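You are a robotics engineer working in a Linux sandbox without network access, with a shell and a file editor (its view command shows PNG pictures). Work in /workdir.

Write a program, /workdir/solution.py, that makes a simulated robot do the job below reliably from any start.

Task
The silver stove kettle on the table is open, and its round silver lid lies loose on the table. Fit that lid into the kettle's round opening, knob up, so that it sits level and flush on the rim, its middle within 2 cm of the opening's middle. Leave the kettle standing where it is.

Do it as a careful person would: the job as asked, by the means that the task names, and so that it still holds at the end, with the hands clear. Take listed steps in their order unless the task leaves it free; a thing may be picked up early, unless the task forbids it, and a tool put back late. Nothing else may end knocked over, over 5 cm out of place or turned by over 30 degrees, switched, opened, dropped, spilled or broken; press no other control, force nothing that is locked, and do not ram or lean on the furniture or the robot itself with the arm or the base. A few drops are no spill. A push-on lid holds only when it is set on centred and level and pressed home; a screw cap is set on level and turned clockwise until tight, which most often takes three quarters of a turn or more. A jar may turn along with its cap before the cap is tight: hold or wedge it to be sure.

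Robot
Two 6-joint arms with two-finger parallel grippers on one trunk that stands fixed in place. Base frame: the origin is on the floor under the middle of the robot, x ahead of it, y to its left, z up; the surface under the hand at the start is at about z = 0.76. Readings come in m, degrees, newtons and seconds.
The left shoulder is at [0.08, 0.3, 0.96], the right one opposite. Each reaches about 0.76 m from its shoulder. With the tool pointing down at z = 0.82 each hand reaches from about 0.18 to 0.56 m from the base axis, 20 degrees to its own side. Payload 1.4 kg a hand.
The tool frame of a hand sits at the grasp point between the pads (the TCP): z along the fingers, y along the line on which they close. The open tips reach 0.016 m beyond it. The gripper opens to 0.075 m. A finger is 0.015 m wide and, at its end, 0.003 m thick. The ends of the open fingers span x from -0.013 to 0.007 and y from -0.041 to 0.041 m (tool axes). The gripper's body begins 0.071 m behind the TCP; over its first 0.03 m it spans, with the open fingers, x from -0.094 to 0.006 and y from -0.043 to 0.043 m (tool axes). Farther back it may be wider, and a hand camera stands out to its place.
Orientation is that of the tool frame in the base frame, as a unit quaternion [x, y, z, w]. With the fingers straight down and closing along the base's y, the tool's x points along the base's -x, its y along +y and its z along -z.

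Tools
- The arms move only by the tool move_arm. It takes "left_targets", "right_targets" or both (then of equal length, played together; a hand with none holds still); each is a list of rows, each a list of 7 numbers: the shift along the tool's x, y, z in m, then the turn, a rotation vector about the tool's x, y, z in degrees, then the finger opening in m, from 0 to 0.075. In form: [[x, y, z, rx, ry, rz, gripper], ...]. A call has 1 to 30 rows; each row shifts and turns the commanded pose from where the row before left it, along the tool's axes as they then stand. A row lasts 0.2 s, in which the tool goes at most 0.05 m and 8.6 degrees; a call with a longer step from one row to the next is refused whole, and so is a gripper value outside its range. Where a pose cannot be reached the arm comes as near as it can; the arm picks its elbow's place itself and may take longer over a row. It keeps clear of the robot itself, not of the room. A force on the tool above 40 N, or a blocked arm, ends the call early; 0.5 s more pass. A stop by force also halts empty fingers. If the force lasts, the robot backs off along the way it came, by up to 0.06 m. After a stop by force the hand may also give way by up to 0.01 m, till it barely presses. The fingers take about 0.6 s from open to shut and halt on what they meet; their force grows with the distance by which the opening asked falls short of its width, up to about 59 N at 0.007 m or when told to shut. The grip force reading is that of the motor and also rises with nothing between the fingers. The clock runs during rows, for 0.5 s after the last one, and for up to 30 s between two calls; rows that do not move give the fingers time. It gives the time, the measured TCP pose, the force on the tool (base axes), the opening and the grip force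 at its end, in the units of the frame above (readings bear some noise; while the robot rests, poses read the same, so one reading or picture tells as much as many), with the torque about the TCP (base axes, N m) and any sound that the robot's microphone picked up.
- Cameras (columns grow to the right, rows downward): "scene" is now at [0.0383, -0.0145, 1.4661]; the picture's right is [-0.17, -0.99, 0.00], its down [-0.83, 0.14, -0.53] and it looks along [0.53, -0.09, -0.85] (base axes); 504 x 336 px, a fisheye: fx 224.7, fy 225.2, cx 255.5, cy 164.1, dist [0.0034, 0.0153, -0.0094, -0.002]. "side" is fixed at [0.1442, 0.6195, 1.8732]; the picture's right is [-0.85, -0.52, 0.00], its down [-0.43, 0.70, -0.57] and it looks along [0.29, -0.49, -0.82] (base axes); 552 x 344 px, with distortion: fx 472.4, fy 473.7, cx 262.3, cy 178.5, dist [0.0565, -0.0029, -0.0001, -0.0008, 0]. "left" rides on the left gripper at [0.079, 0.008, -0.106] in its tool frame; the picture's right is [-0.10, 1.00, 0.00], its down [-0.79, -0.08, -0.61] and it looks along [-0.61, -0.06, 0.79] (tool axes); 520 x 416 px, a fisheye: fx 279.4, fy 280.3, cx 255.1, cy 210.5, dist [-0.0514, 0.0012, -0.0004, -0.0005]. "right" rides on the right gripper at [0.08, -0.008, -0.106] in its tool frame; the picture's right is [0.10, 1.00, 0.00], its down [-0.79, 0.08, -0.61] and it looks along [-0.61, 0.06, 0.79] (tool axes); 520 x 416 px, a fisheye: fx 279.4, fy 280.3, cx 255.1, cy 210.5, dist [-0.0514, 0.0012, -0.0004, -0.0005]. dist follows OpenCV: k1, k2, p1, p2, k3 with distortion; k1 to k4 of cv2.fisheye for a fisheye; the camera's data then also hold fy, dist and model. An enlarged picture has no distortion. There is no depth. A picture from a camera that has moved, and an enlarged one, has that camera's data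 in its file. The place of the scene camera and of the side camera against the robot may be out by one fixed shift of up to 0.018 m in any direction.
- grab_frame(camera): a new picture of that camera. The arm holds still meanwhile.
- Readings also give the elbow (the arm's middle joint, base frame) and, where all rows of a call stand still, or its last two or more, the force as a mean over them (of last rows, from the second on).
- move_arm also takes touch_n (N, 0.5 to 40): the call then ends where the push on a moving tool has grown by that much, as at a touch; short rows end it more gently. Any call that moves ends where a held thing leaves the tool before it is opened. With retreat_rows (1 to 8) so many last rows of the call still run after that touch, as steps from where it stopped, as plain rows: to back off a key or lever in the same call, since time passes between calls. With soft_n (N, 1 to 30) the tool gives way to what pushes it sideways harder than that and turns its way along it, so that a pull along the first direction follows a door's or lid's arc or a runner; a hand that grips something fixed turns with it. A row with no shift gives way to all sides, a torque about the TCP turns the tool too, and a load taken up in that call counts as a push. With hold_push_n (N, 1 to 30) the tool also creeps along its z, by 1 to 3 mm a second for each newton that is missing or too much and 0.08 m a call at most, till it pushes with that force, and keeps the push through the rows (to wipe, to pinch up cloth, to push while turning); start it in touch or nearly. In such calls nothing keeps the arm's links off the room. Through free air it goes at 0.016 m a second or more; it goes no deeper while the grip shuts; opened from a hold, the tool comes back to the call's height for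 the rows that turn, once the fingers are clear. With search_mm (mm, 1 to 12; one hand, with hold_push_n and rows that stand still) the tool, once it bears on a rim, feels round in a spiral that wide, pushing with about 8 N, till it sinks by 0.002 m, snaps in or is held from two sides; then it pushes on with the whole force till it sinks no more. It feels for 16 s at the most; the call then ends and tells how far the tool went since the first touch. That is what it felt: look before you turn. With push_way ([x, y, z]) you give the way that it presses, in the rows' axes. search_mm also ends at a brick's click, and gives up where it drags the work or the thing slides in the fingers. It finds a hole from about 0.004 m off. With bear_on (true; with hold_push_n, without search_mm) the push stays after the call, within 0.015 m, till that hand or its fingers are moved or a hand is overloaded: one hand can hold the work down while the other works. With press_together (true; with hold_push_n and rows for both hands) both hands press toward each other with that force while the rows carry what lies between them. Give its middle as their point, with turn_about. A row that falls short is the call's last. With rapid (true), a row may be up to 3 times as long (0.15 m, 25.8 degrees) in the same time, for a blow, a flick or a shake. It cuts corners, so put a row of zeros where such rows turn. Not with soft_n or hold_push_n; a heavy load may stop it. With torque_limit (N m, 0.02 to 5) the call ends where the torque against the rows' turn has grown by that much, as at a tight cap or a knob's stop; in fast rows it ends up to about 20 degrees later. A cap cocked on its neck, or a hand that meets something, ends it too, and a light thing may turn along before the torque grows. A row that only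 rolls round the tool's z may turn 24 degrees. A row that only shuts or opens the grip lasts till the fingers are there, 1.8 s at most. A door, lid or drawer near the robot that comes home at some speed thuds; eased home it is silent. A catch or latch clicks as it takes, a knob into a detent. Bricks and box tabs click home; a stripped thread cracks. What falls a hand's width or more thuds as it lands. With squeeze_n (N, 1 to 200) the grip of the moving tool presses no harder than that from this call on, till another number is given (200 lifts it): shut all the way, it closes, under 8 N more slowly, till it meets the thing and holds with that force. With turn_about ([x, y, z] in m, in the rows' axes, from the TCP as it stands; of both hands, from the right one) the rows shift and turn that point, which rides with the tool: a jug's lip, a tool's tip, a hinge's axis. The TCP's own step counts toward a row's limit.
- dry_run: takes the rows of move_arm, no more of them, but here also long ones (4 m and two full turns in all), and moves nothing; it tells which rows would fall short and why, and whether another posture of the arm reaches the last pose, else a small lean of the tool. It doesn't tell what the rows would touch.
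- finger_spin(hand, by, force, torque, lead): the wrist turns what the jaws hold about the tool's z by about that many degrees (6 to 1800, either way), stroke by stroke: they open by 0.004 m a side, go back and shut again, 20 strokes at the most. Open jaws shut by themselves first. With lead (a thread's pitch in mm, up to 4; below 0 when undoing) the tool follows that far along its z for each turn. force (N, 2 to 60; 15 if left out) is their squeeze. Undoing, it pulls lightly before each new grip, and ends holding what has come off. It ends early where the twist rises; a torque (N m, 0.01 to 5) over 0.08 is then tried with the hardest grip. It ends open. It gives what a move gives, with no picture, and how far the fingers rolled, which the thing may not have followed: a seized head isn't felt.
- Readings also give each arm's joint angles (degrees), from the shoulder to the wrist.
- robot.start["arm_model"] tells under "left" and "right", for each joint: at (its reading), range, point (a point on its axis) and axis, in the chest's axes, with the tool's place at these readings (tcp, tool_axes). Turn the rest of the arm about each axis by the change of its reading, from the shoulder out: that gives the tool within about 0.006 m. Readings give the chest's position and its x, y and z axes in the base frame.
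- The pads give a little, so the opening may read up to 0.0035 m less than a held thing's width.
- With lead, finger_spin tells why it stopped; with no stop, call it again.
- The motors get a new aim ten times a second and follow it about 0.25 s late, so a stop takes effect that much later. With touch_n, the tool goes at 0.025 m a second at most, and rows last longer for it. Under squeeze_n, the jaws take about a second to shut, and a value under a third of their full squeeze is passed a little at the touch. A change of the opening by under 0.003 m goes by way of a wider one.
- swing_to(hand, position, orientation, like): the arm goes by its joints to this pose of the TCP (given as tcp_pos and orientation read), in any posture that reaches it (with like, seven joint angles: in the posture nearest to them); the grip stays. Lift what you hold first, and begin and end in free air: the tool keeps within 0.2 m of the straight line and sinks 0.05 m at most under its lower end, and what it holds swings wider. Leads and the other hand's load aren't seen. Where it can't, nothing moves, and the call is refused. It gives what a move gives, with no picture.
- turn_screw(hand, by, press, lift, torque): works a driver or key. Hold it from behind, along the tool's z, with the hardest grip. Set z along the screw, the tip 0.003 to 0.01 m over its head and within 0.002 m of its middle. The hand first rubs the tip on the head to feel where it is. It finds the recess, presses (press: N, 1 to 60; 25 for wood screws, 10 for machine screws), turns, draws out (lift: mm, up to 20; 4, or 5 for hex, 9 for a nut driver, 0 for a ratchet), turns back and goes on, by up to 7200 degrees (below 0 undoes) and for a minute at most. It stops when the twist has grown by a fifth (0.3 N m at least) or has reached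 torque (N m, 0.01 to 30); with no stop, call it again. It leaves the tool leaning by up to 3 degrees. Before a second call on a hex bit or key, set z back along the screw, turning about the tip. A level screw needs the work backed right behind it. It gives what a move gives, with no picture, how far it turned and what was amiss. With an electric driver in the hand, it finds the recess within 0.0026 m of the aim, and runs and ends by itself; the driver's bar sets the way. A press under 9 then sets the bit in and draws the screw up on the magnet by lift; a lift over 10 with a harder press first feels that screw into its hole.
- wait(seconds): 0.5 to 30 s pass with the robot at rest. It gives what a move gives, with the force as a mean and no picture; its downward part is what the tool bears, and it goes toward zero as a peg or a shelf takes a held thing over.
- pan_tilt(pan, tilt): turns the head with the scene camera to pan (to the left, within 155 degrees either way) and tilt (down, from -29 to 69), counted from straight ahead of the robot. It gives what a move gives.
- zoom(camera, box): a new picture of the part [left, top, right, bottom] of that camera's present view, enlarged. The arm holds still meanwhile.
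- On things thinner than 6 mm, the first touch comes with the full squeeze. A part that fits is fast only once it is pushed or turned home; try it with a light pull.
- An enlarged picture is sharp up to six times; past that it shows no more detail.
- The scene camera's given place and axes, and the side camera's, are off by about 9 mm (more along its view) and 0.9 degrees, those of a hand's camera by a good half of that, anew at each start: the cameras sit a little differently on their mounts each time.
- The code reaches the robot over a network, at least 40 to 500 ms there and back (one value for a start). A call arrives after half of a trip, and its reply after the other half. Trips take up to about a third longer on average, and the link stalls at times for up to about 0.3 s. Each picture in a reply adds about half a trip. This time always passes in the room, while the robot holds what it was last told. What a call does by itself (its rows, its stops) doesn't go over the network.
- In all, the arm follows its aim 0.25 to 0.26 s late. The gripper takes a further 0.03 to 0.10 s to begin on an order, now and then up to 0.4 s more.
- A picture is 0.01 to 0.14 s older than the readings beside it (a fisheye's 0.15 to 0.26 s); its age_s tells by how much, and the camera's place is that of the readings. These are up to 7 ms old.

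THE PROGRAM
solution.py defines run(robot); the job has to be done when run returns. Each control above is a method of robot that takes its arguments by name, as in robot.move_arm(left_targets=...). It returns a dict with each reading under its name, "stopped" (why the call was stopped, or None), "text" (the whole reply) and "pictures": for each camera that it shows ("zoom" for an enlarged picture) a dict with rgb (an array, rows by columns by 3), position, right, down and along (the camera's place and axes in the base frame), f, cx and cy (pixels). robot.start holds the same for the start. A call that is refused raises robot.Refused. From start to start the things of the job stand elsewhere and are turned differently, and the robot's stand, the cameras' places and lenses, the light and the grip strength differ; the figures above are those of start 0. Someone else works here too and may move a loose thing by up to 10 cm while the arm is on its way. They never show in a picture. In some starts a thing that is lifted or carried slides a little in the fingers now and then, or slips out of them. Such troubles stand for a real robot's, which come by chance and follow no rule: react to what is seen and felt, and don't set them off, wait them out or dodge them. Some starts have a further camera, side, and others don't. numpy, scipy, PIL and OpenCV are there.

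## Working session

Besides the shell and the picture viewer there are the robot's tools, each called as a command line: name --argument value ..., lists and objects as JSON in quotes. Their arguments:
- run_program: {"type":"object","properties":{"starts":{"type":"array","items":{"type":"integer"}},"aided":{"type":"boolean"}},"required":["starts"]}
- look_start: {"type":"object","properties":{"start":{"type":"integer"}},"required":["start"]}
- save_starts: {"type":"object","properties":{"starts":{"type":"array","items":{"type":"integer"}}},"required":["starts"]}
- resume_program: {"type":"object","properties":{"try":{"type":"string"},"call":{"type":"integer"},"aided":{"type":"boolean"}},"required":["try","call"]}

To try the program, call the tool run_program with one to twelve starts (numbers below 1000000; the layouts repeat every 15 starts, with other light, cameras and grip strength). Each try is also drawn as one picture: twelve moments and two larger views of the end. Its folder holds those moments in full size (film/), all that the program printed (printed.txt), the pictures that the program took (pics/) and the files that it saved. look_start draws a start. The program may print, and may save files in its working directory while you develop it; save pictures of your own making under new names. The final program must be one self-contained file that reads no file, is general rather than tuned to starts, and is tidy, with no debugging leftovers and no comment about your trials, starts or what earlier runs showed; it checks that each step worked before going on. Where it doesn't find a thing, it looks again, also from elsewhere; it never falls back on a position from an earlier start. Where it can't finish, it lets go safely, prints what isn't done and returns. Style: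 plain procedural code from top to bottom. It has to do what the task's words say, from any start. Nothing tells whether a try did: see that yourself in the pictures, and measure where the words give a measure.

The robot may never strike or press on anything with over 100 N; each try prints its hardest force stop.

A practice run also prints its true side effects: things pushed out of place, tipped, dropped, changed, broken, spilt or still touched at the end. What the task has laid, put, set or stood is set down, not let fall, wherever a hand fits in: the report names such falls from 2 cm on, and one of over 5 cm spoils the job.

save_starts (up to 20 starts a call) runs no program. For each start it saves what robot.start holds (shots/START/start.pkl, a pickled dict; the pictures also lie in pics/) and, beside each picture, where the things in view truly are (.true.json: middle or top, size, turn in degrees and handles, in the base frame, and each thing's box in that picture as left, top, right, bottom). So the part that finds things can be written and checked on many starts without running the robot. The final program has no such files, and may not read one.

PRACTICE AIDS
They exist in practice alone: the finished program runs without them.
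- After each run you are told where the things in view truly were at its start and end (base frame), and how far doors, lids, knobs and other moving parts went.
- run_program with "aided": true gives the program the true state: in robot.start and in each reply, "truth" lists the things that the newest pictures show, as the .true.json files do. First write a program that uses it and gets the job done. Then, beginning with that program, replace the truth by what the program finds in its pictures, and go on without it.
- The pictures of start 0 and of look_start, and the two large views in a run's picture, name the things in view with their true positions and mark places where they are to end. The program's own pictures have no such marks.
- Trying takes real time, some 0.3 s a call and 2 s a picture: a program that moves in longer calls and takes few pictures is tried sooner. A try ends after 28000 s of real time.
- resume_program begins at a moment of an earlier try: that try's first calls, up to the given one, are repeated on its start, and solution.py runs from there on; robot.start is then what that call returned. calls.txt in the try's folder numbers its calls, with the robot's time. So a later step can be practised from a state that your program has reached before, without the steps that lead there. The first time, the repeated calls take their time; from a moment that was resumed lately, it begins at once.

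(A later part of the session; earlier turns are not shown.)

View /workdir/v/all_scene.png

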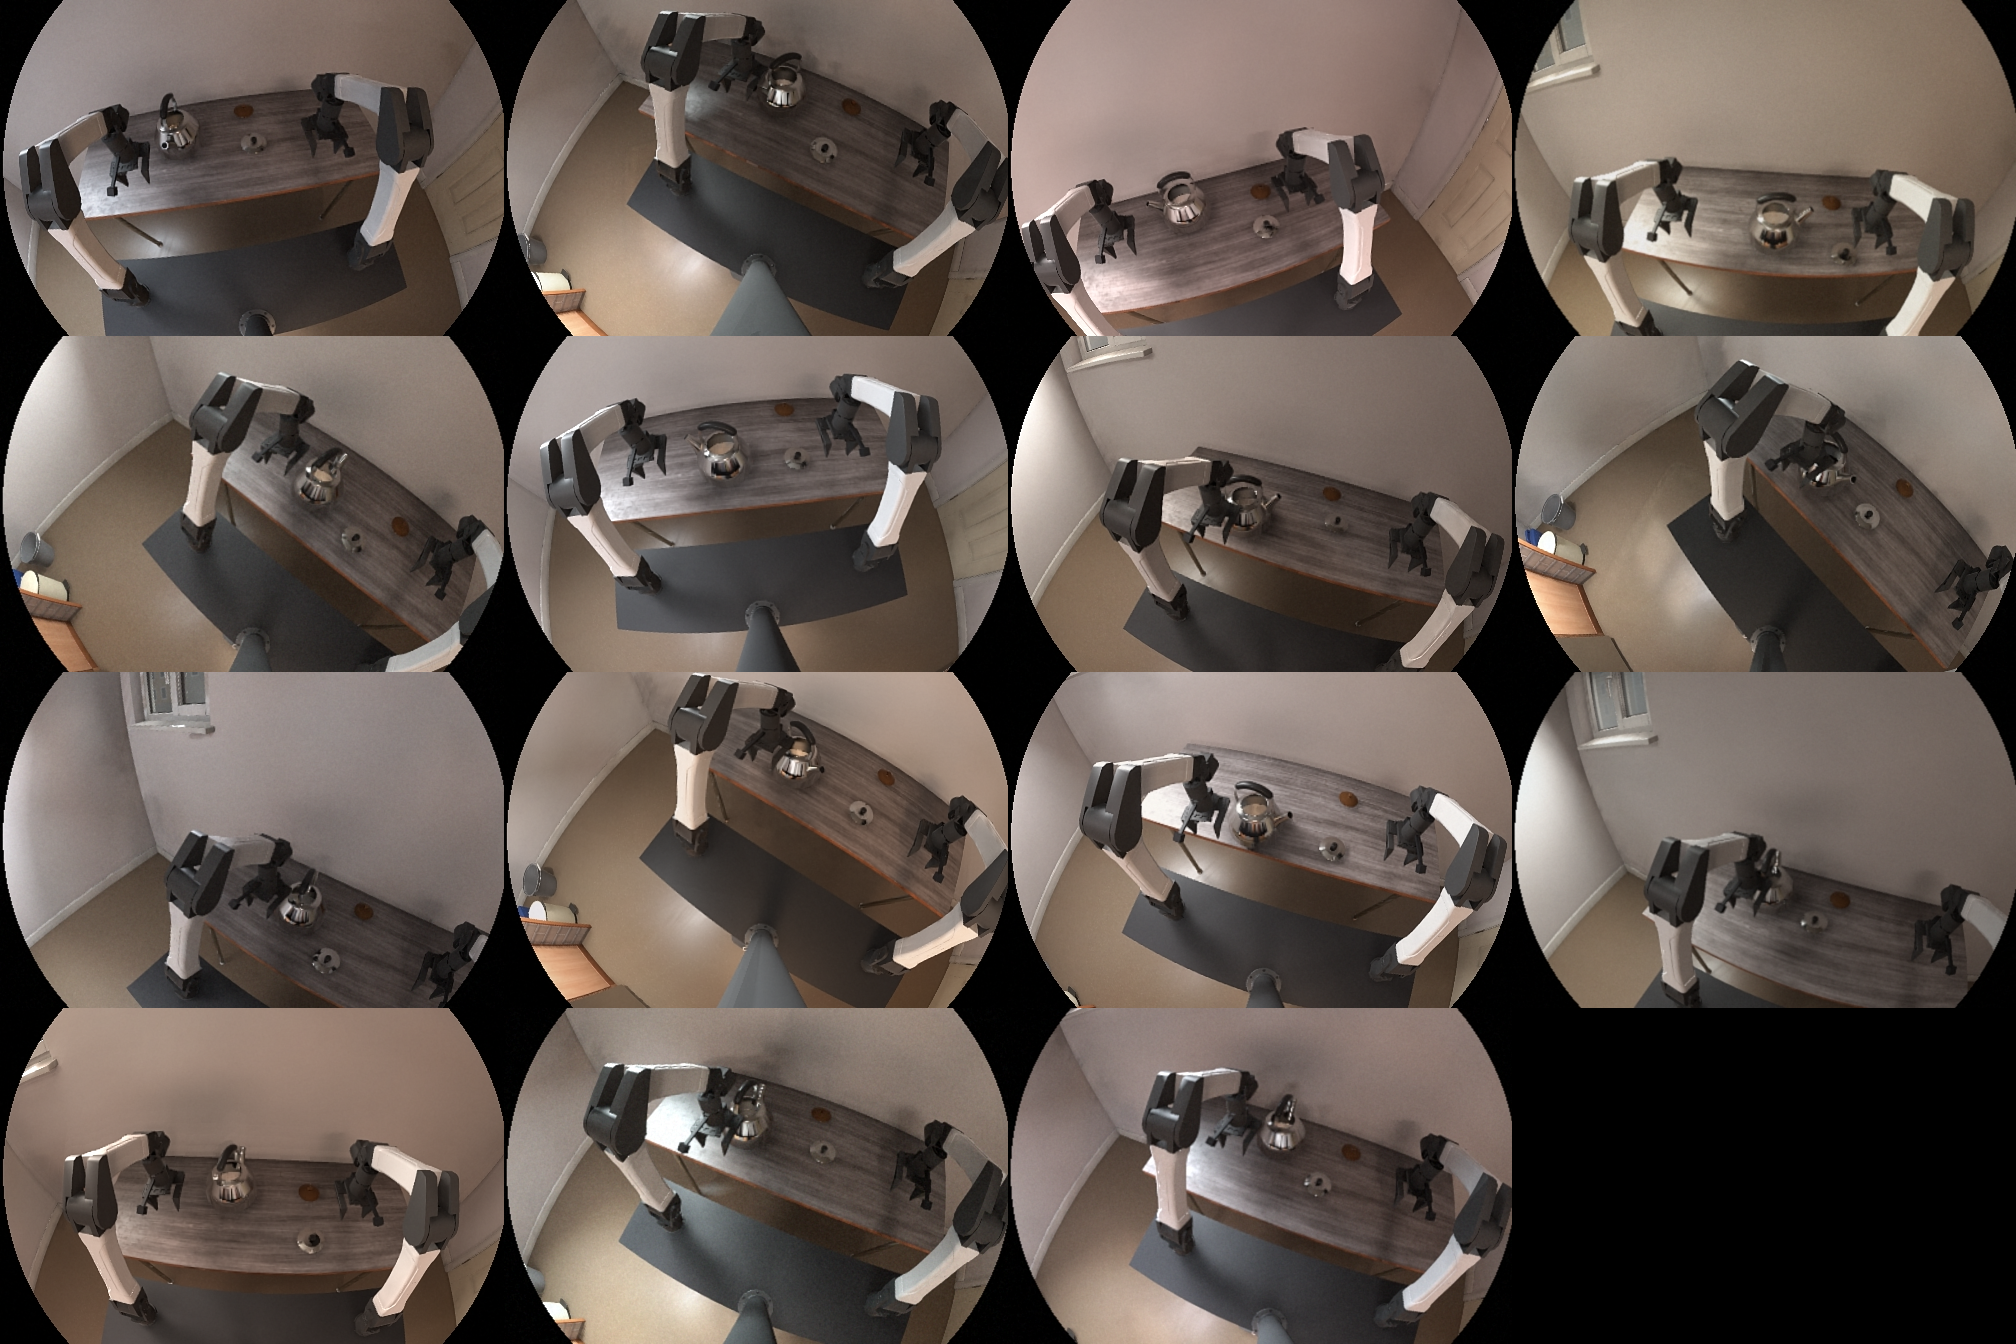

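View /workdir/v/all_side.png

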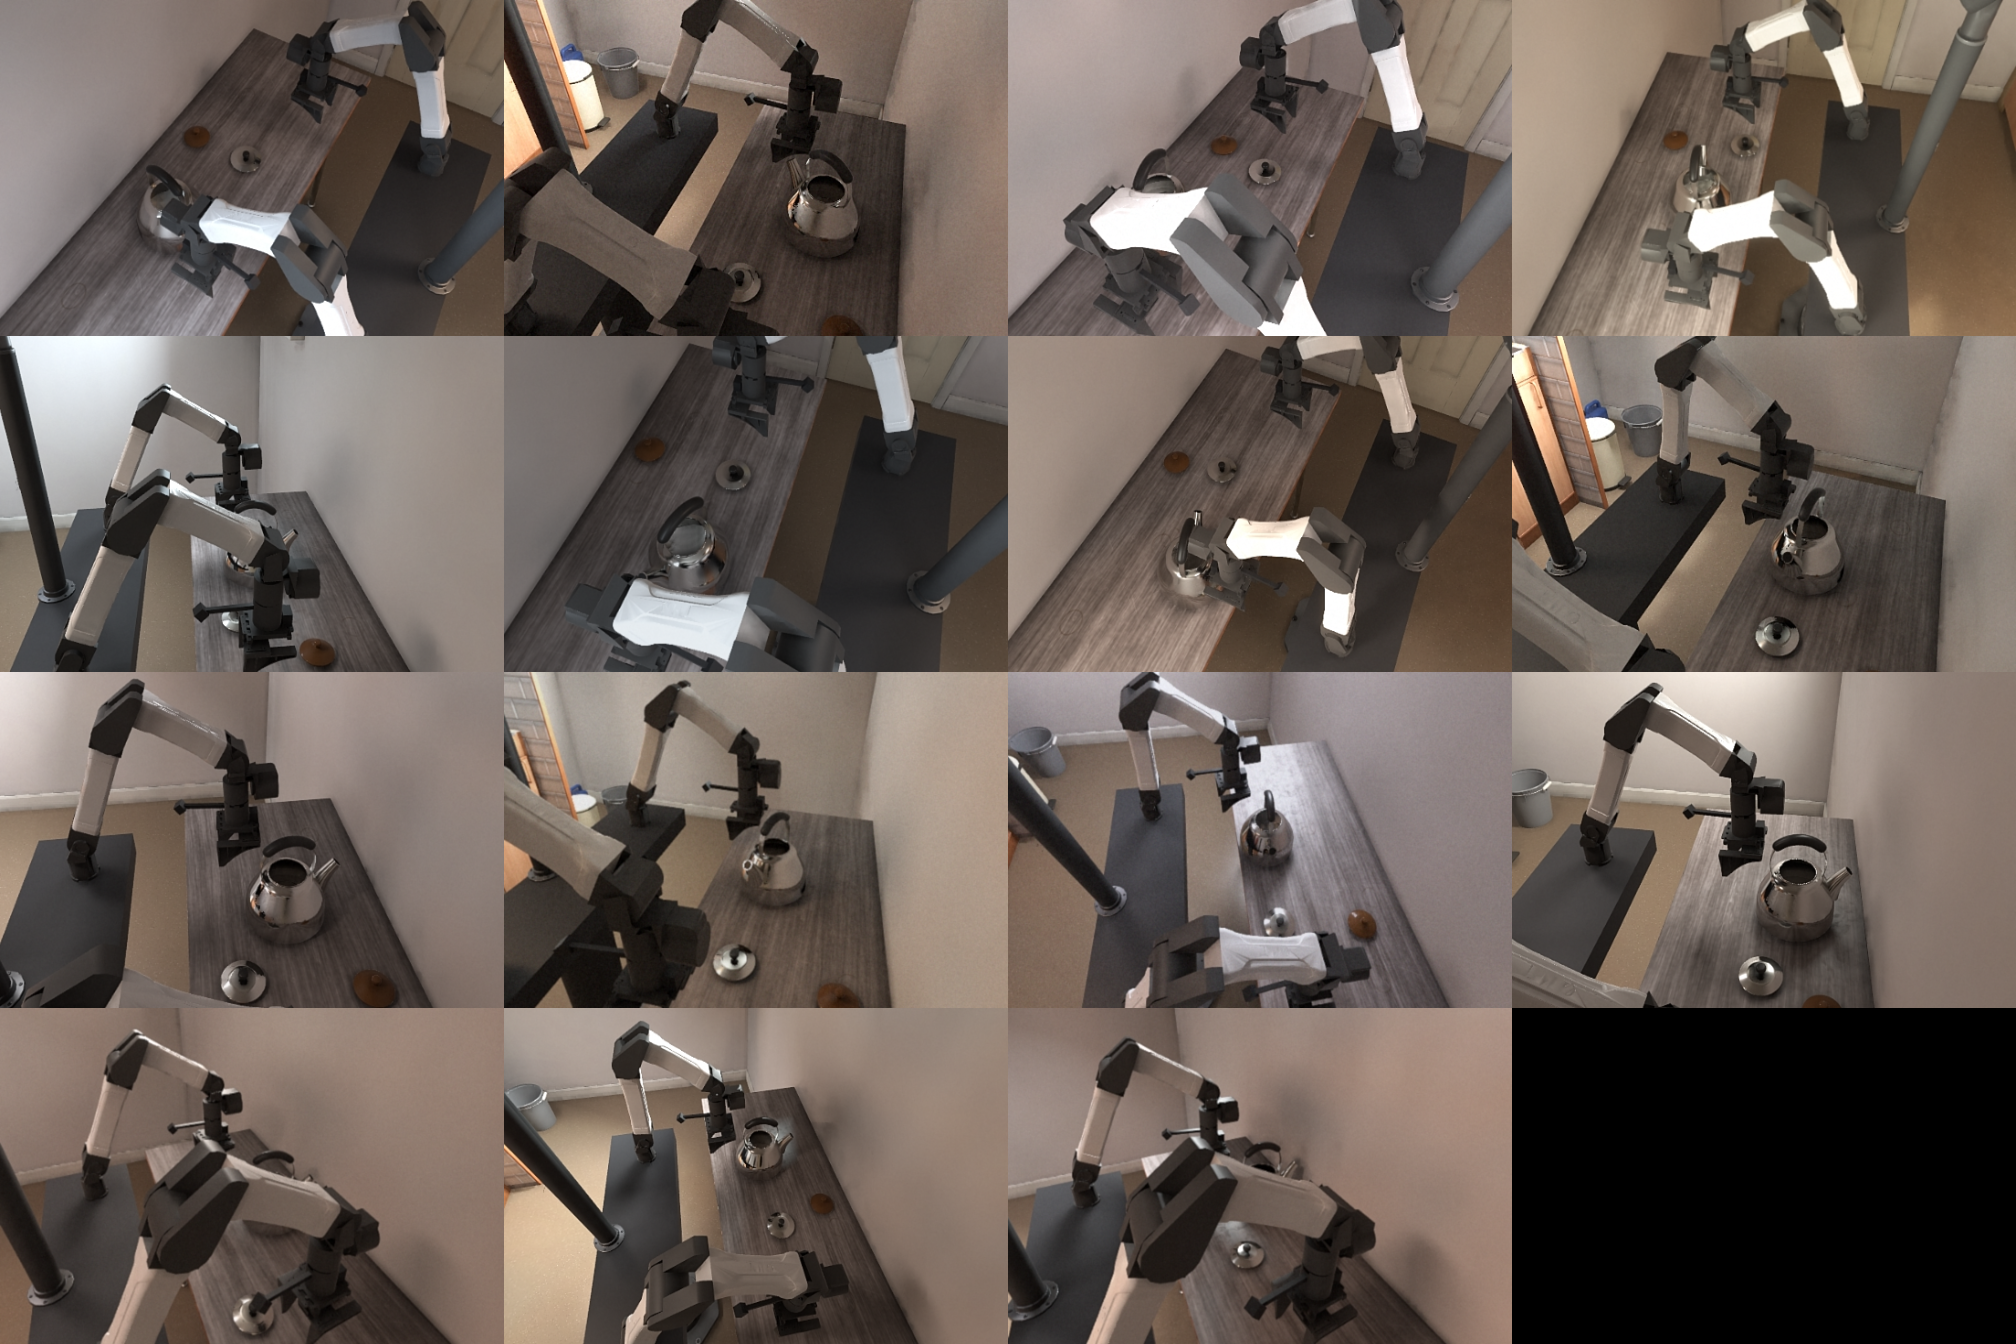

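```bash
cd /workdir; cat > solution.py <<'E'
import numpy as np, pickle
def run(robot):
    print(robot.start.get('truth'))
    r = robot.pan_tilt(pan=10, tilt=52)
    print(r['text'], r.keys())
    for cam in ['side','scene']:
        r = robot.grab_frame(camera=cam)
        print(r['text'])
        for t in r['truth']:
            print(t)
            if 'kettle' in t['name']:
                b=t['box']; cx=(b[0]+b[2])/2; cy=(b[1]+b[3])/2; s=max(b[2]-b[0],b[3]-b[1])*0.55
                z=robot.zoom(camera=cam, box=[cx-s,cy-s,cx+s,cy+s])
                print(z['text'], {k:(v if k!='rgb' else v.shape) for k,v in z['pictures']['zoom'].items()})
E
```

```text
(no output)
```

run_program --starts '[11]' --aided true

```text
start 11: the program crashed; ended at 2 s after 2 calls; force stops 0; side effects: none; picture: runs/002_start11/film.png
truly, at the start (base frame, m): stove kettle lid middle [0.506, 0.077, 0.778], turned 86.0 degrees; stove kettle middle [0.588, 0.283, 0.872], turned -175.0 degrees; teapot lid middle [0.64, 0.004, 0.78], turned 90.0 degrees
truly, at the end (base frame, m): stove kettle lid middle [0.506, 0.077, 0.778], turned 86.0 degrees; stove kettle middle [0.588, 0.283, 0.872], turned -175.0 degrees; teapot lid middle [0.64, 0.004, 0.78], turned 90.0 degrees
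[{'name': 'stove kettle lid', 'centre': [0.506, 0.077, 0.778], 'size': [0.098, 0.098, 0.037], 'yaw': 86.0, 'tilt': 0, 'foot_top_z': [0.76, 0.797], 'handles': [[0.506, 0.077, 0.793]]}, {'name': 'stove kettle', 'centre': [0.588, 0.283, 0.872], 'size': [0.232, 0.199, 0.224], 'yaw': -175.0, 'tilt': 0, 'foot_top_z': [0.76, 0.984], 'handles': [[0.571, 0.282, 0.971]]}, {'name': 'teapot lid', 'centre': [0.64, 0.004, 0.78], 'size': [0.086, 0.086, 0.04], 'yaw': 90.0, 'tilt': 0, 'foot_top_z': [0.76, 0.8], 'handles': [[0.64, 0.004, 0.796]]}]
time: 1.3
left_tcp_pos: [0.3965, 0.2988, 0.8851]
left_orientation: [0.006, 1.0, 0.001, -0.001]
left_force: [-0.2, 1.2, 0.6]
left_moment: [-0.02, -0.02, -0.02]
left_width: 0.0751
left_grip_force: 0.1
left_joint angles: [0.3, 26.7, 0.0, 93.3, 60.1, 90.1, -0.3]
left_elbow: [0.199, 0.2991, 1.1961]
right_tcp_pos: [0.3968, -0.3016, 0.8842]
right_orientation: [0.001, 1.0, 0.003, 0.0]
right_force: [0.2, -0.2, 0.3]
right_moment: [0.02, 0.0, -0.03]
right_width: 0.0751
right_grip_force: 0.1
right_joint angles: [-0.4, 26.8, 0.0, 93.3, 59.9, 89.7, -0.3]
right_elbow: [0.1989, -0.3011, 1.1961]
chest position: [-0.0001, -0.0001, 0.96]
chest axes: [[1.0, 0.0, 0.0], [0.0, 1.0, 0.0], [0.0, 0.0, 1.0]]
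head pan, tilt: [10.0, 52.0] dict_keys(['stopped', 'text', 'time', 'left_tcp_pos', 'left_orientation', 'left_force', 'left_moment', 'left_width', 'left_grip_force', 'left_joint angles', 'left_elbow', 'right_tcp_pos', 'right_orientation', 'right_force', 'right_moment', 'right_width', 'right_grip_force', 'right_joint angles', 'right_elbow', 'chest position', 'chest axes', 'head pan, tilt', 'truth', 'pictures'])
taken
{'name': 'stove kettle lid', 'centre': [0.506, 0.077, 0.778], 'size': [0.098, 0.098, 0.037], 'yaw': 86.0, 'tilt': 0, 'foot_top_z': [0.76, 0.797], 'handles': [[0.506, 0.077, 0.793]]}
Traceback (most recent call last):
  File "solution.py", line 12, in run
    b=t['box']; cx=(b[0]+b[2])/2; cy=(b[1]+b[3])/2; s=max(b[2]-b[0],b[3]-b[1])*0.55
      ~^^^^^^^
KeyError: 'box'
```

```bash
cd /workdir; cat > solution.py <<'E'
import numpy as np, pickle
def project(c,P):
    d=np.atleast_2d(P)-c['position']
    x,y,z=d@c['right'],d@c['down'],d@c['along']
    k=c.get('dist'); m=c.get('model')
    if m=='fisheye':
        r=np.hypot(x,y)+1e-12; t=np.arctan2(r,z); td=t*(1+k[0]*t**2+k[1]*t**4+k[2]*t**6+k[3]*t**8)
        a,b=x/r*td,y/r*td
    else:
        a,b=x/z,y/z
        if k is not None:
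            r2=a*a+b*b; s=1+k[0]*r2+k[1]*r2**2+k[4]*r2**3
            a,b=a*s+2*k[2]*a*b+k[3]*(r2+2*a*a), b*s+k[2]*(r2+2*b*b)+2*k[3]*a*b
    return np.stack([c['cx']+c['f']*a,c['cy']+c.get('fy',c['f'])*b],-1)
def run(robot):
    r = robot.pan_tilt(pan=10, tilt=52)
    for cam in ['side','scene']:
        r = robot.grab_frame(camera=cam)
        c=r['pictures'][cam]
        for t in r['truth']:
            if 'kettle' in t['name']:
                cx,cy=project(c,np.array(t['centre']))[0]
                s=c['f']*t['size'][0]/np.linalg.norm(c['position']-t['centre'])*0.7
                z=robot.zoom(camera=cam, box=[cx-s,cy-s,cx+s,cy+s])
                print(z['text'], {k:(v if k!='rgb' else v.shape) for k,v in z['pictures']['zoom'].items()})
E
```

```text
(no output)
```

run_program --starts '[11,5,8]' --aided true

```text
start 11: the program ran to its end; ended at 4 s after 7 calls; force stops 0; side effects: none; picture: runs/003_start11/film.png
truly, at the start (base frame, m): stove kettle lid middle [0.506, 0.077, 0.778], turned 86.0 degrees; stove kettle middle [0.588, 0.283, 0.872], turned -175.0 degrees; teapot lid middle [0.64, 0.004, 0.78], turned 90.0 degrees
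truly, at the end (base frame, m): stove kettle lid middle [0.506, 0.077, 0.778], turned 86.0 degrees; stove kettle middle [0.588, 0.283, 0.872], turned -175.0 degrees; teapot lid middle [0.64, 0.004, 0.78], turned 90.0 degrees
5.40 times; it has an f, cx and cy of its own {'position': array([ 0.5574, -0.5492,  1.5502]), 'right': array([0.9912, 0.1323, 0.    ]), 'down': array([ 0.0785, -0.5884, -0.8047]), 'along': array([-0.1065,  0.7976, -0.5937]), 'f': 2548.7, 'cx': 191.7, 'cy': -484.7, 'age_s': 0.04, 'rgb': (347, 552, 3)}
2.44 times; it has an f, cx and cy of its own {'position': array([ 0.5574, -0.5492,  1.5502]), 'right': array([0.9912, 0.1323, 0.    ]), 'down': array([ 0.0785, -0.5884, -0.8047]), 'along': array([-0.1065,  0.7976, -0.5937]), 'f': 1150.5, 'cx': 124.5, 'cy': 110.2, 'age_s': 0.02, 'rgb': (347, 552, 3)}
8.37 times; it has an f, cx and cy of its own {'position': array([0.0465, 0.0164, 1.4751]), 'right': array([ 0.1735, -0.9848,  0.    ]), 'down': array([-0.7764, -0.1368, -0.6152]), 'along': array([ 0.6058,  0.1067, -0.7884]), 'f': 1880.2, 'cx': 205.8, 'cy': 106.1, 'age_s': 0.189, 'rgb': (504, 504, 3)}
5.41 times; it has an f, cx and cy of its own {'position': array([0.0465, 0.0164, 1.4751]), 'right': array([ 0.1735, -0.9848,  0.    ]), 'down': array([-0.7764, -0.1368, -0.6152]), 'along': array([ 0.6058,  0.1067, -0.7884]), 'f': 1216.0, 'cx': 514.3, 'cy': 387.1, 'age_s': 0.175, 'rgb': (504, 504, 3)}

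start 5: the program ran to its end; ended at 2 s after 7 calls; force stops 0; side effects: none; picture: runs/003_start5/film.png
truly, at the start (base frame, m): stove kettle lid middle [0.464, -0.192, 0.778], turned -101.0 degrees; stove kettle middle [0.483, 0.089, 0.872], turned -110.0 degrees; teapot lid middle [0.721, -0.19, 0.78], turned 90.0 degrees
truly, at the end (base frame, m): stove kettle lid middle [0.464, -0.192, 0.778], turned -101.0 degrees; stove kettle middle [0.483, 0.089, 0.872], turned -110.0 degrees; teapot lid middle [0.721, -0.19, 0.78], turned 90.0 degrees
6.56 times; it has an f, cx and cy of its own {'position': array([0.2236, 0.4129, 1.6319]), 'right': array([-0.9445, -0.3286,  0.    ]), 'down': array([-0.2798,  0.8044, -0.5241]), 'along': array([ 0.1722, -0.495 , -0.8517]), 'f': 2729.9, 'cx': 348.2, 'cy': 444.9, 'age_s': 0.102, 'rgb': (347, 552, 3)}
2.23 times; it has an f, cx and cy of its own {'position': array([0.2236, 0.4129, 1.6319]), 'right': array([-0.9445, -0.3286,  0.    ]), 'down': array([-0.2798,  0.8044, -0.5241]), 'along': array([ 0.1722, -0.495 , -0.8517]), 'f': 928.9, 'cx': 426.0, 'cy': 102.5, 'age_s': 0.061, 'rgb': (347, 552, 3)}
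8.37 times; it has an f, cx and cy of its own {'position': array([0.0468, 0.0162, 1.4754]), 'right': array([ 0.1724, -0.985 ,  0.    ]), 'down': array([-0.7754, -0.1357, -0.6167]), 'along': array([ 0.6075,  0.1063, -0.7872]), 'f': 1880.2, 'cx': -424.5, 'cy': -79.8, 'age_s': 0.224, 'rgb': (504, 504, 3)}
4.98 times; it has an f, cx and cy of its own {'position': array([0.0468, 0.0162, 1.4754]), 'right': array([ 0.1724, -0.985 ,  0.    ]), 'down': array([-0.7754, -0.1357, -0.6167]), 'along': array([ 0.6075,  0.1063, -0.7872]), 'f': 1119.4, 'cx': 246.4, 'cy': 213.4, 'age_s': 0.227, 'rgb': (504, 504, 3)}

start 8: the program ran to its end; ended at 5 s after 7 calls; force stops 0; side effects: none; picture: runs/003_start8/film.png
truly, at the start (base frame, m): stove kettle lid middle [0.415, 0.027, 0.778], turned -87.0 degrees; stove kettle middle [0.559, 0.211, 0.872], turned -173.0 degrees; teapot lid middle [0.69, -0.021, 0.78], turned 90.0 degrees
truly, at the end (base frame, m): stove kettle lid middle [0.415, 0.027, 0.778], turned -87.0 degrees; stove kettle middle [0.559, 0.211, 0.872], turned -173.0 degrees; teapot lid middle [0.69, -0.021, 0.78], turned 90.0 degrees
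5.29 times; it has an f, cx and cy of its own {'position': array([ 0.3321, -0.5108,  1.561 ]), 'right': array([ 0.9922, -0.1245,  0.    ]), 'down': array([-0.0796, -0.6342, -0.769 ]), 'along': array([ 0.0957,  0.7631, -0.6392]), 'f': 2447.6, 'cx': 235.2, 'cy': -503.8, 'age_s': 0.045, 'rgb': (347, 552, 3)}
2.37 times; it has an f, cx and cy of its own {'position': array([ 0.3321, -0.5108,  1.561 ]), 'right': array([ 0.9922, -0.1245,  0.    ]), 'down': array([-0.0796, -0.6342, -0.769 ]), 'along': array([ 0.0957,  0.7631, -0.6392]), 'f': 1097.0, 'cx': 129.9, 'cy': 114.9, 'age_s': 0.026, 'rgb': (347, 552, 3)}
8.37 times; it has an f, cx and cy of its own {'position': array([0.0467, 0.0162, 1.4753]), 'right': array([ 0.1728, -0.985 ,  0.    ]), 'down': array([-0.7758, -0.1361, -0.6161]), 'along': array([ 0.6068,  0.1064, -0.7877]), 'f': 1880.2, 'cx': 120.1, 'cy': -98.3, 'age_s': 0.173, 'rgb': (504, 504, 3)}
5.33 times; it has an f, cx and cy of its own {'position': array([0.0467, 0.0162, 1.4753]), 'right': array([ 0.1728, -0.985 ,  0.    ]), 'down': array([-0.7758, -0.1361, -0.6161]), 'along': array([ 0.6068,  0.1064, -0.7877]), 'f': 1197.6, 'cx': 415.4, 'cy': 335.4, 'age_s': 0.187, 'rgb': (504, 504, 3)}
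```

```bash
cd /workdir; ls runs/003_start11 runs/003_start11/*/; cat runs/003_start11/calls.txt; python3 -c "
import cv2,numpy as np,glob
rows=[]
for s in [11,5,8]:
    fs=sorted(glob.glob(f'runs/003_start{s}/pics/*zoom*.png'))
    ims=[cv2.imread(f) for f in fs]
    ims=[cv2.copyMakeBorder(i,0,504-i.shape[0],0,0,0) for i in ims]
    rows.append(np.hstack(ims))
cv2.imwrite('v/a.png',np.vstack(rows))
"
```

```text
runs/003_start11:
calls.txt
film
film.png
pics
printed.txt
solution.py

runs/003_start11/film/:
00_0s.png
01_0s.png
02_0s.png
03_3s.png
04_3s.png
05_3s.png
06_3s.png
07_3s.png
08_3s.png
09_4s.png
10_4s.png
11_4s.png

runs/003_start11/pics/:
000_left.json
000_left.png
000_right.json
000_right.png
000_scene.json
000_scene.png
000_side.json
000_side.png
002_side.json
002_side.png
003_zoom.json
003_zoom.png
004_zoom.json
004_zoom.png
005_scene.json
005_scene.png
006_zoom.json
006_zoom.png
007_zoom.json
007_zoom.png
1 1.3 s pan_tilt
2 1.6 s grab_frame
3 2.0 s zoom
4 2.4 s zoom
5 2.8 s grab_frame
6 3.2 s zoom
7 3.6 s zoom
```

View /workdir/v/a.png

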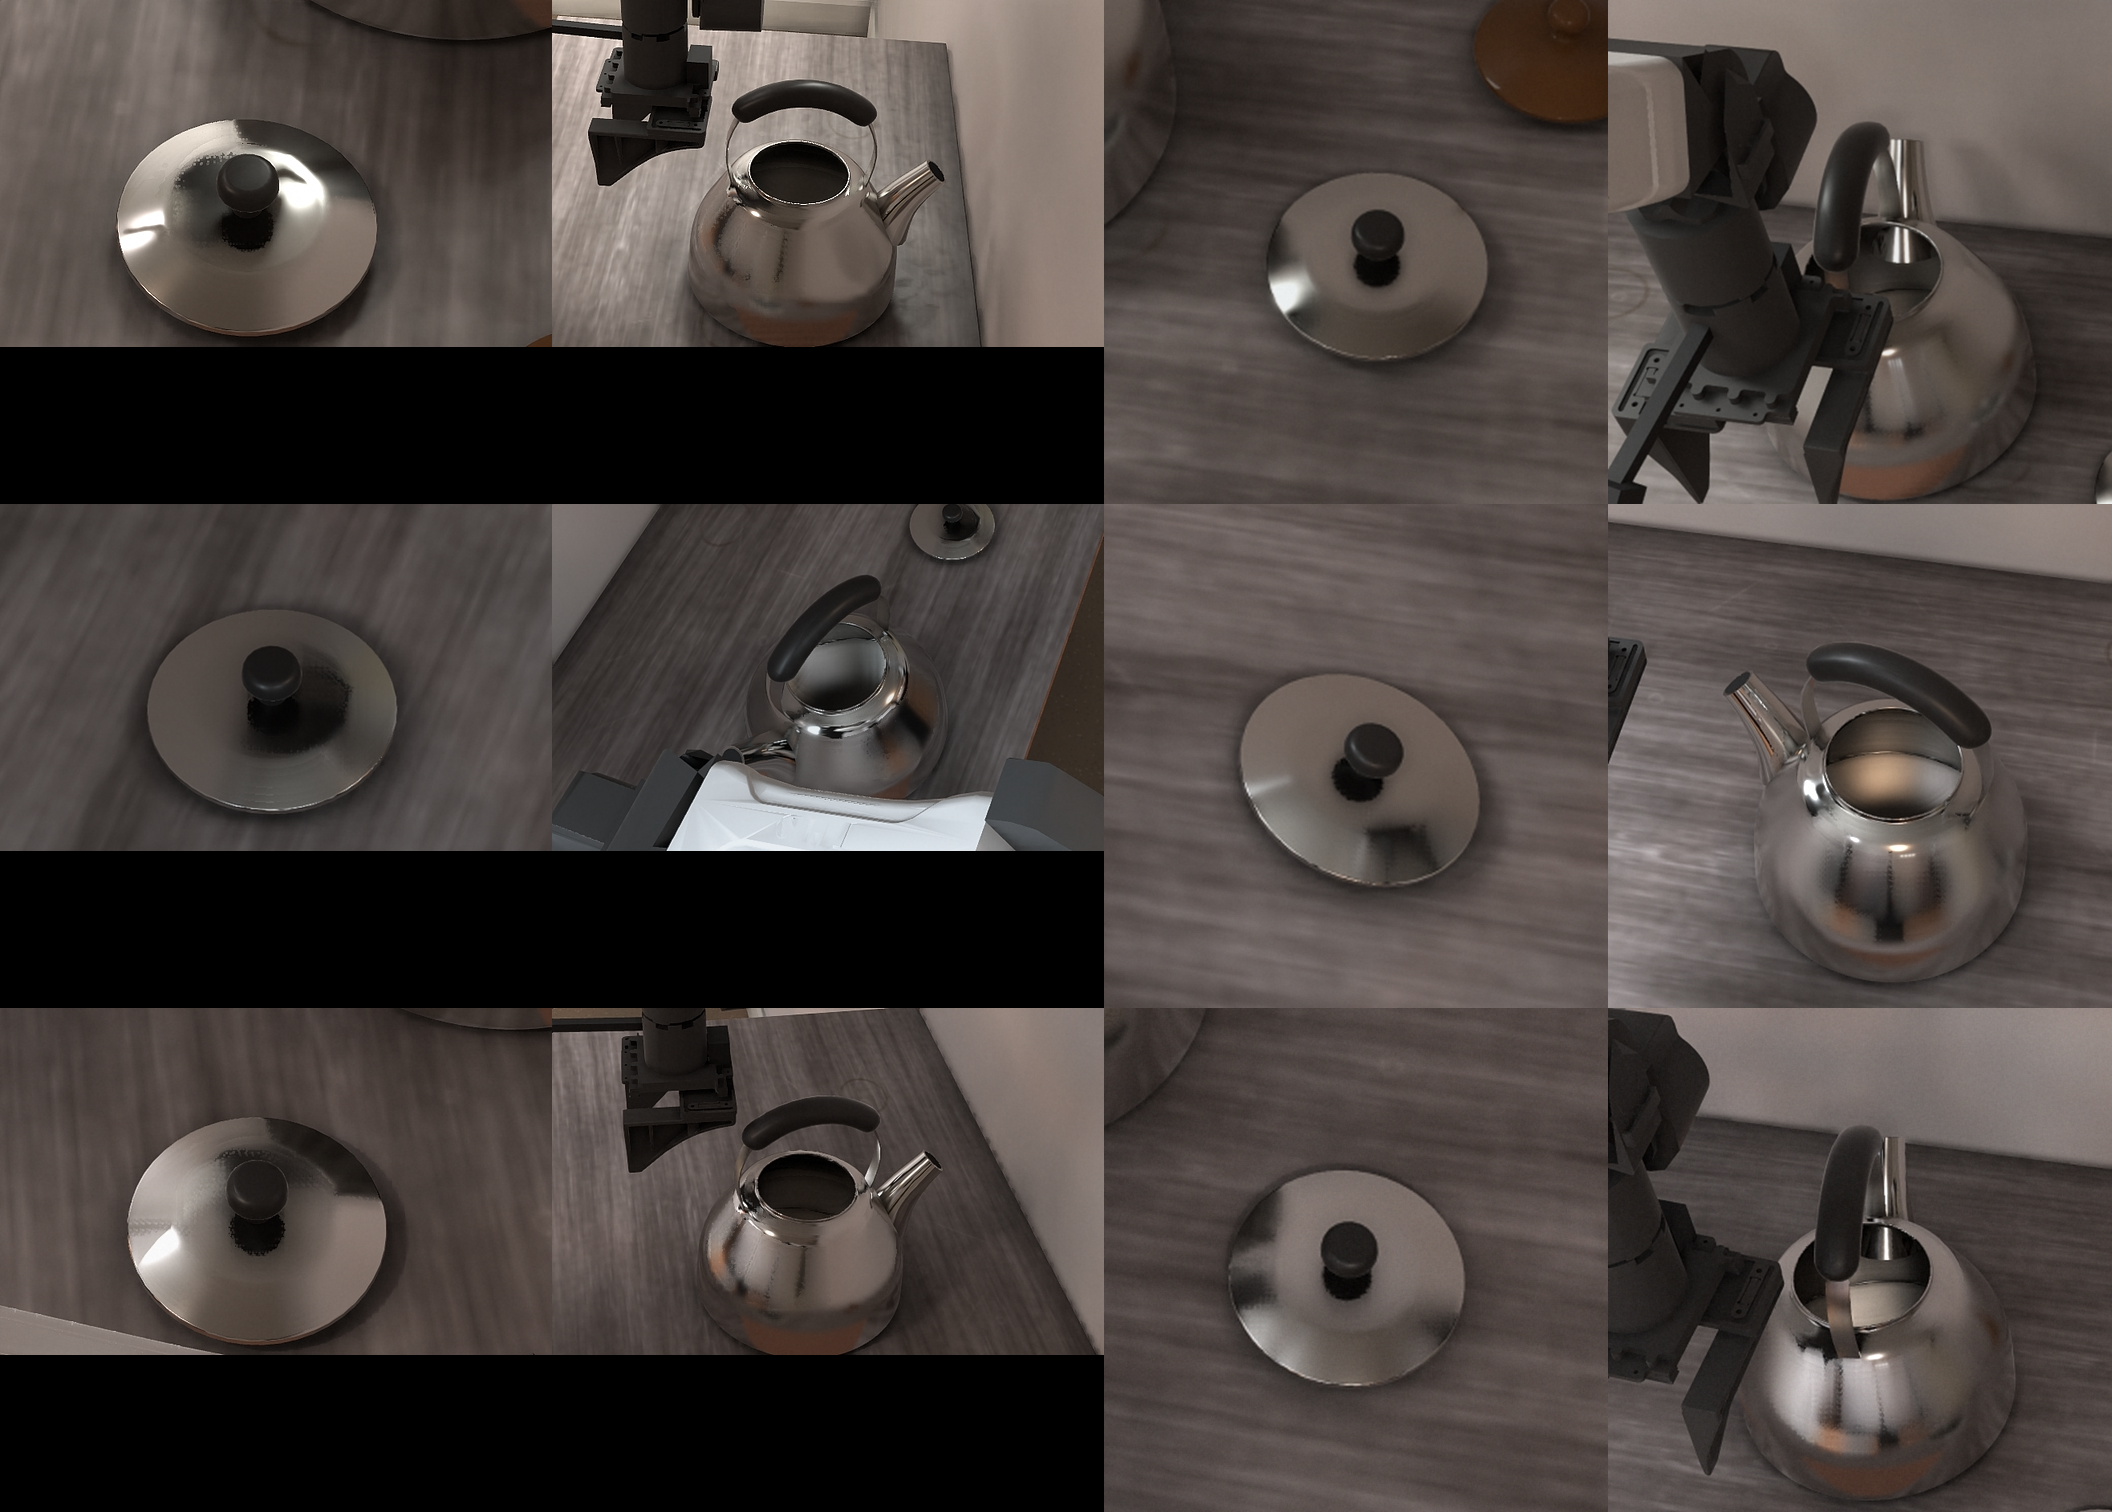

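```bash
cd /workdir; cat > lib.py <<'E'
import numpy as np, cv2, json, pickle
from scipy.spatial.transform import Rotation as Rot
def project(c,P):
    d=np.atleast_2d(P)-c['position']
    x,y,z=d@c['right'],d@c['down'],d@c['along']
    k=c.get('dist'); m=c.get('model')
    if m=='fisheye':
        r=np.hypot(x,y)+1e-12; t=np.arctan2(r,z); td=t*(1+k[0]*t**2+k[1]*t**4+k[2]*t**6+k[3]*t**8)
        a,b=x/r*td,y/r*td
    else:
        a,b=x/z,y/z
        if k is not None:
            r2=a*a+b*b; s=1+k[0]*r2+k[1]*r2**2+k[4]*r2**3
            a,b=a*s+2*k[2]*a*b+k[3]*(r2+2*a*a), b*s+k[2]*(r2+2*b*b)+2*k[3]*a*b
    return np.stack([c['cx']+c['f']*a,c['cy']+c.get('fy',c['f'])*b],-1)
def loadpic(p):
    p=p[:-4] if p.endswith('.png') else p
    c=json.load(open(p+'.json'))
    for k in ['position','right','down','along','dist']:
        if k in c: c[k]=np.array(c[k],float)
    c['rgb']=cv2.imread(p+'.png')[:,:,::-1].copy()
    return c
J=[0,1,3,4,5,6]
def arm(start,hand):
    m=start['arm_model'][hand]
    ch=np.array(start['chest position'])
    A=np.array(m['axis'])[J]; A/=np.linalg.norm(A,axis=1)[:,None]
    return dict(at=np.radians(np.array(m['at'])[J]),lim=np.radians(np.array(m['range'])[J]),P=np.array(m['point'])[J]+ch,A=A,tcp=np.array(m['tcp'])+ch,R=Rot.from_matrix(np.array(m['tool_axes']).T).as_matrix())
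def rod(a,t):
    K=np.array([[0,-a[2],a[1]],[a[2],0,-a[0]],[-a[1],a[0],0]])
    return np.eye(3)+np.sin(t)*K+(1-np.cos(t))*K@K
def fk(m,q):
    R=np.eye(3);t=np.zeros(3);ax=[];pt=[]
    for i in range(6):
        ax.append(R@m['A'][i]);pt.append(R@m['P'][i]+t)
        Ri=rod(m['A'][i],q[i]-m['at'][i])
        t=t+R@(m['P'][i]-Ri@m['P'][i]);R=R@Ri
    return R@m['tcp']+t,R@m['R'],np.array(ax),np.array(pt)
def ik(m,p,R,q0=None,margin=0.0,it=60):
    q=(m['at'] if q0 is None else q0).copy()
    lo,hi=m['lim'][:,0]+margin,m['lim'][:,1]-margin
    for _ in range(it):
        pp,RR,ax,pt=fk(m,q)
        e=np.r_[p-pp,0.2*Rot.from_matrix(R@RR.T).as_rotvec()]
        if np.linalg.norm(e)<1e-4: break
        Jm=np.vstack([np.cross(ax,pp-pt).T,0.2*ax.T])
        dq=np.linalg.solve(Jm.T@Jm+1e-4*np.eye(6),Jm.T@e)
        dq*=min(1,0.4/np.abs(dq).max())
        q=np.clip(q+dq,lo,hi)
    return q,np.linalg.norm(e)
E
python3 -c "
from lib import *
s=pickle.load(open('shots/0/start.pkl','rb'))
m=arm(s,'left')
print(fk(m,m['at'])[:2])
cam=np.array([0.05,0.0,1.48])
p=np.array([0.42,0.0,1.15]); v=p-cam; v/=np.linalg.norm(v)
for name in 'yx':
  for a in range(0,360,30):
    u=np.array([0,-1,0.]); w=np.cross(v,u); z=np.cos(np.radians(a))*u+np.sin(np.radians(a))*w
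    for sg in [1,-1]:
        if name=='y': y=sg*v; x=np.cross(y,z)
        else: x=sg*v; y=np.cross(z,x)
        R=np.c_[x,y,z]; q,e=ik(m,p,R,margin=0.05)
        if e<1e-3: print(name,a,sg,z.round(2),np.degrees(q).round(0))
"

```

```text
(array([0.3962, 0.298 , 0.8849]), array([[-0.99995199,  0.00888882, -0.00412377],
       [ 0.00891096,  0.99994581, -0.00538169],
       [ 0.00407571, -0.00541818, -0.99997702]]))
y 0 1 [ 0. -1.  0.] [ 19.  15.  96. -21.  19.  42.]
y 330 1 [ 0.33 -0.87  0.37] [ 22.  13. 123. -77.  47.  68.]
x 0 1 [ 0. -1.  0.] [ 22.   2. 111. -24.  22. -48.]
x 330 1 [ 0.33 -0.87  0.37] [ 30.   4. 134. -75.  54. -27.]
```

```bash
cd /workdir; cat lib.py > solution.py; cat >> solution.py <<'E'
def zoomat(robot,cam,c,P,rad):
    cx,cy=project(c,np.array(P))[0]
    s=c['f']*rad/np.linalg.norm(c['position']-P)
    return robot.zoom(camera=cam, box=[cx-s,cy-s,cx+s,cy+s])
def run(robot):
    m=arm(robot.start,'left')
    r = robot.pan_tilt(pan=0, tilt=42)
    c=robot.grab_frame(camera='scene')['pictures']['scene']
    cam=c['position']
    p=np.array([0.42,0.0,1.15]); v=p-cam; v/=np.linalg.norm(v)
    r=robot.move_arm(left_targets=[[0,0,-0.04,0,0,0,0.02]]*4)
    print(r['text'], list(r['pictures']))
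    log=[]
    z=np.array([0,-1,0.]); z-=v*(z@v); z/=np.linalg.norm(z)
    for a in [0,45,90]:
        R=np.c_[np.cross(v,z),v,z]@rod([0,0,1],np.radians(a))
        q,e=ik(m,p,R)
        r=robot.swing_to(hand='left',position=(p+0.05*z).tolist(),orientation=Rot.from_matrix(R).as_quat().tolist())
        print(r['text'].split('right_')[0])
        zz=zoomat(robot,'scene',c,p-0.02*z,0.13)
        log.append((r,zz))
    pickle.dump(log,open('log.pkl','wb'))
E
```

```text
(no output)
```

run_program --starts '[0]' --aided true

```text
start 0: the program ran to its end; ended at 7 s after 9 calls; force stops 0; side effects: none; picture: runs/004_start0/film.png
truly, at the start (base frame, m): stove kettle lid middle [0.558, -0.102, 0.778], turned -11.0 degrees; stove kettle middle [0.62, 0.188, 0.872], turned -9.0 degrees; teapot lid middle [0.74, -0.091, 0.78], turned 90.0 degrees
truly, at the end (base frame, m): stove kettle lid middle [0.558, -0.102, 0.778], turned -11.0 degrees; stove kettle middle [0.62, 0.188, 0.872], turned -9.0 degrees; teapot lid middle [0.74, -0.091, 0.78], turned 90.0 degrees
time: 2.9
left_tcp_pos: [0.3937, 0.3, 1.0046]
left_orientation: [0.003, 1.0, -0.002, -0.007]
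left_force: [-1.9, 0.9, -2.4]
left_moment: [-0.02, -0.04, 0.05]
left_width: 0.0198
left_grip_force: 0.0
left_joint angles: [-0.1, 25.4, 0.0, 68.0, 87.5, 89.7, -0.5]
left_elbow: [0.193, 0.3001, 1.1991]
left hand out of reach, approached as far as the arm can: row 4 (row 4: joint 4 at its end (1 is at the shoulder); short by 0.037 m and 0.0 degrees)
right_tcp_pos: [0.3975, -0.3024, 0.8844]
right_orientation: [0.001, 1.0, -0.002, 0.001]
right_force: [-0.4, 0.8, -0.3]
right_moment: [0.0, -0.02, -0.04]
right_width: 0.0749
right_grip_force: 0.1
right_joint angles: [-0.3, 26.8, 0.0, 93.3, 59.8, 90.2, -0.2]
right_elbow: [0.1991, -0.301, 1.196]
left joints allow a turn about the tool's z of: [120.0, -120.0]
chest position: [0.0, 0.0002, 0.9599]
chest axes: [[1.0, 0.0, 0.0], [0.0, 1.0, 0.0], [0.0, 0.0, 1.0]]
head pan, tilt: [-0.1, 42.0] []
time: 4.4
left_tcp_pos: [0.4232, -0.0507, 1.1482]
left_orientation: [0.277, 0.651, -0.648, 0.282]
left_force: [7.1, -3.0, 1.9]
left_moment: [-0.04, 0.03, 0.03]
left_width: 0.0198
left_grip_force: 0.0
left_joint angles: [25.1, 19.7, 0.0, 90.5, -20.0, 25.6, 43.4]
left_elbow: [0.158, 0.254, 1.2091]

time: 5.6
left_tcp_pos: [0.4224, -0.0503, 1.1496]
left_orientation: [0.505, 0.493, -0.495, 0.506]
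left_force: [3.9, -1.0, 1.5]
left_moment: [-0.01, 0.04, -0.06]
left_width: 0.0198
left_grip_force: 0.0
left_joint angles: [26.9, 13.3, 0.0, 96.0, -19.6, 26.8, -1.0]
left_elbow: [0.1321, 0.2631, 1.2171]

time: 6.8
left_tcp_pos: [0.4226, -0.0496, 1.1472]
left_orientation: [0.657, 0.267, -0.264, 0.654]
left_force: [4.4, -1.4, 3.2]
left_moment: [0.02, 0.13, -0.06]
left_width: 0.0198
left_grip_force: 0.1
left_joint angles: [29.1, 7.7, 0.0, 105.7, -22.8, 29.3, -46.4]
left_elbow: [0.108, 0.2728, 1.2219]
```

```bash
cd /workdir; ls runs/004_start0; python3 -c "
from lib import *
log=pickle.load(open('runs/004_start0/log.pkl','rb'))
ims=[]
for k,(r,z) in enumerate(log):
    c=z['pictures']['zoom']; p=np.array(r['left_tcp_pos']); R=Rot.from_quat(r['left_orientation']).as_matrix()
    im=(255*(c['rgb'][:,:,::-1]/255.)**0.6).astype(np.uint8)
    # rectify on the tool plane
    u,v=np.meshgrid(np.arange(-0.17,0.05,0.00033),np.arange(-0.12,0.11,0.00033))
    ax=[R[:,0],None,R[:,1]][k]
    if ax is None:
        ims.append(cv2.resize(im,u.shape[::-1])); continue
    P=p+u[...,None]*R[:,2]+v[...,None]*ax
    uv=project(c,P.reshape(-1,3)).reshape(u.shape+(2,)).astype(np.float32)
    o=cv2.remap(im,uv[...,0],uv[...,1],cv2.INTER_CUBIC)
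    for g in np.arange(-0.16,0.05,0.02):
        x=int((g+0.17)/0.00033); cv2.line(o,(x,0),(x,10),(0,255,0)); cv2.putText(o,str(round(g*1000)),(x-12,22),0,0.4,(0,255,0))
        for h in np.arange(-0.1,0.11,0.02):
            y=int((h+0.12)/0.00033); cv2.circle(o,(x,y),1,(0,255,0),-1); cv2.putText(o,str(round(h*1000)),(0,y),0,0.4,(0,255,0))
    ims.append(o)
cv2.imwrite('v/a.png',np.hstack(ims))
"

```

```text
calls.txt
film
film.png
log.pkl
pics
printed.txt
solution.py
```

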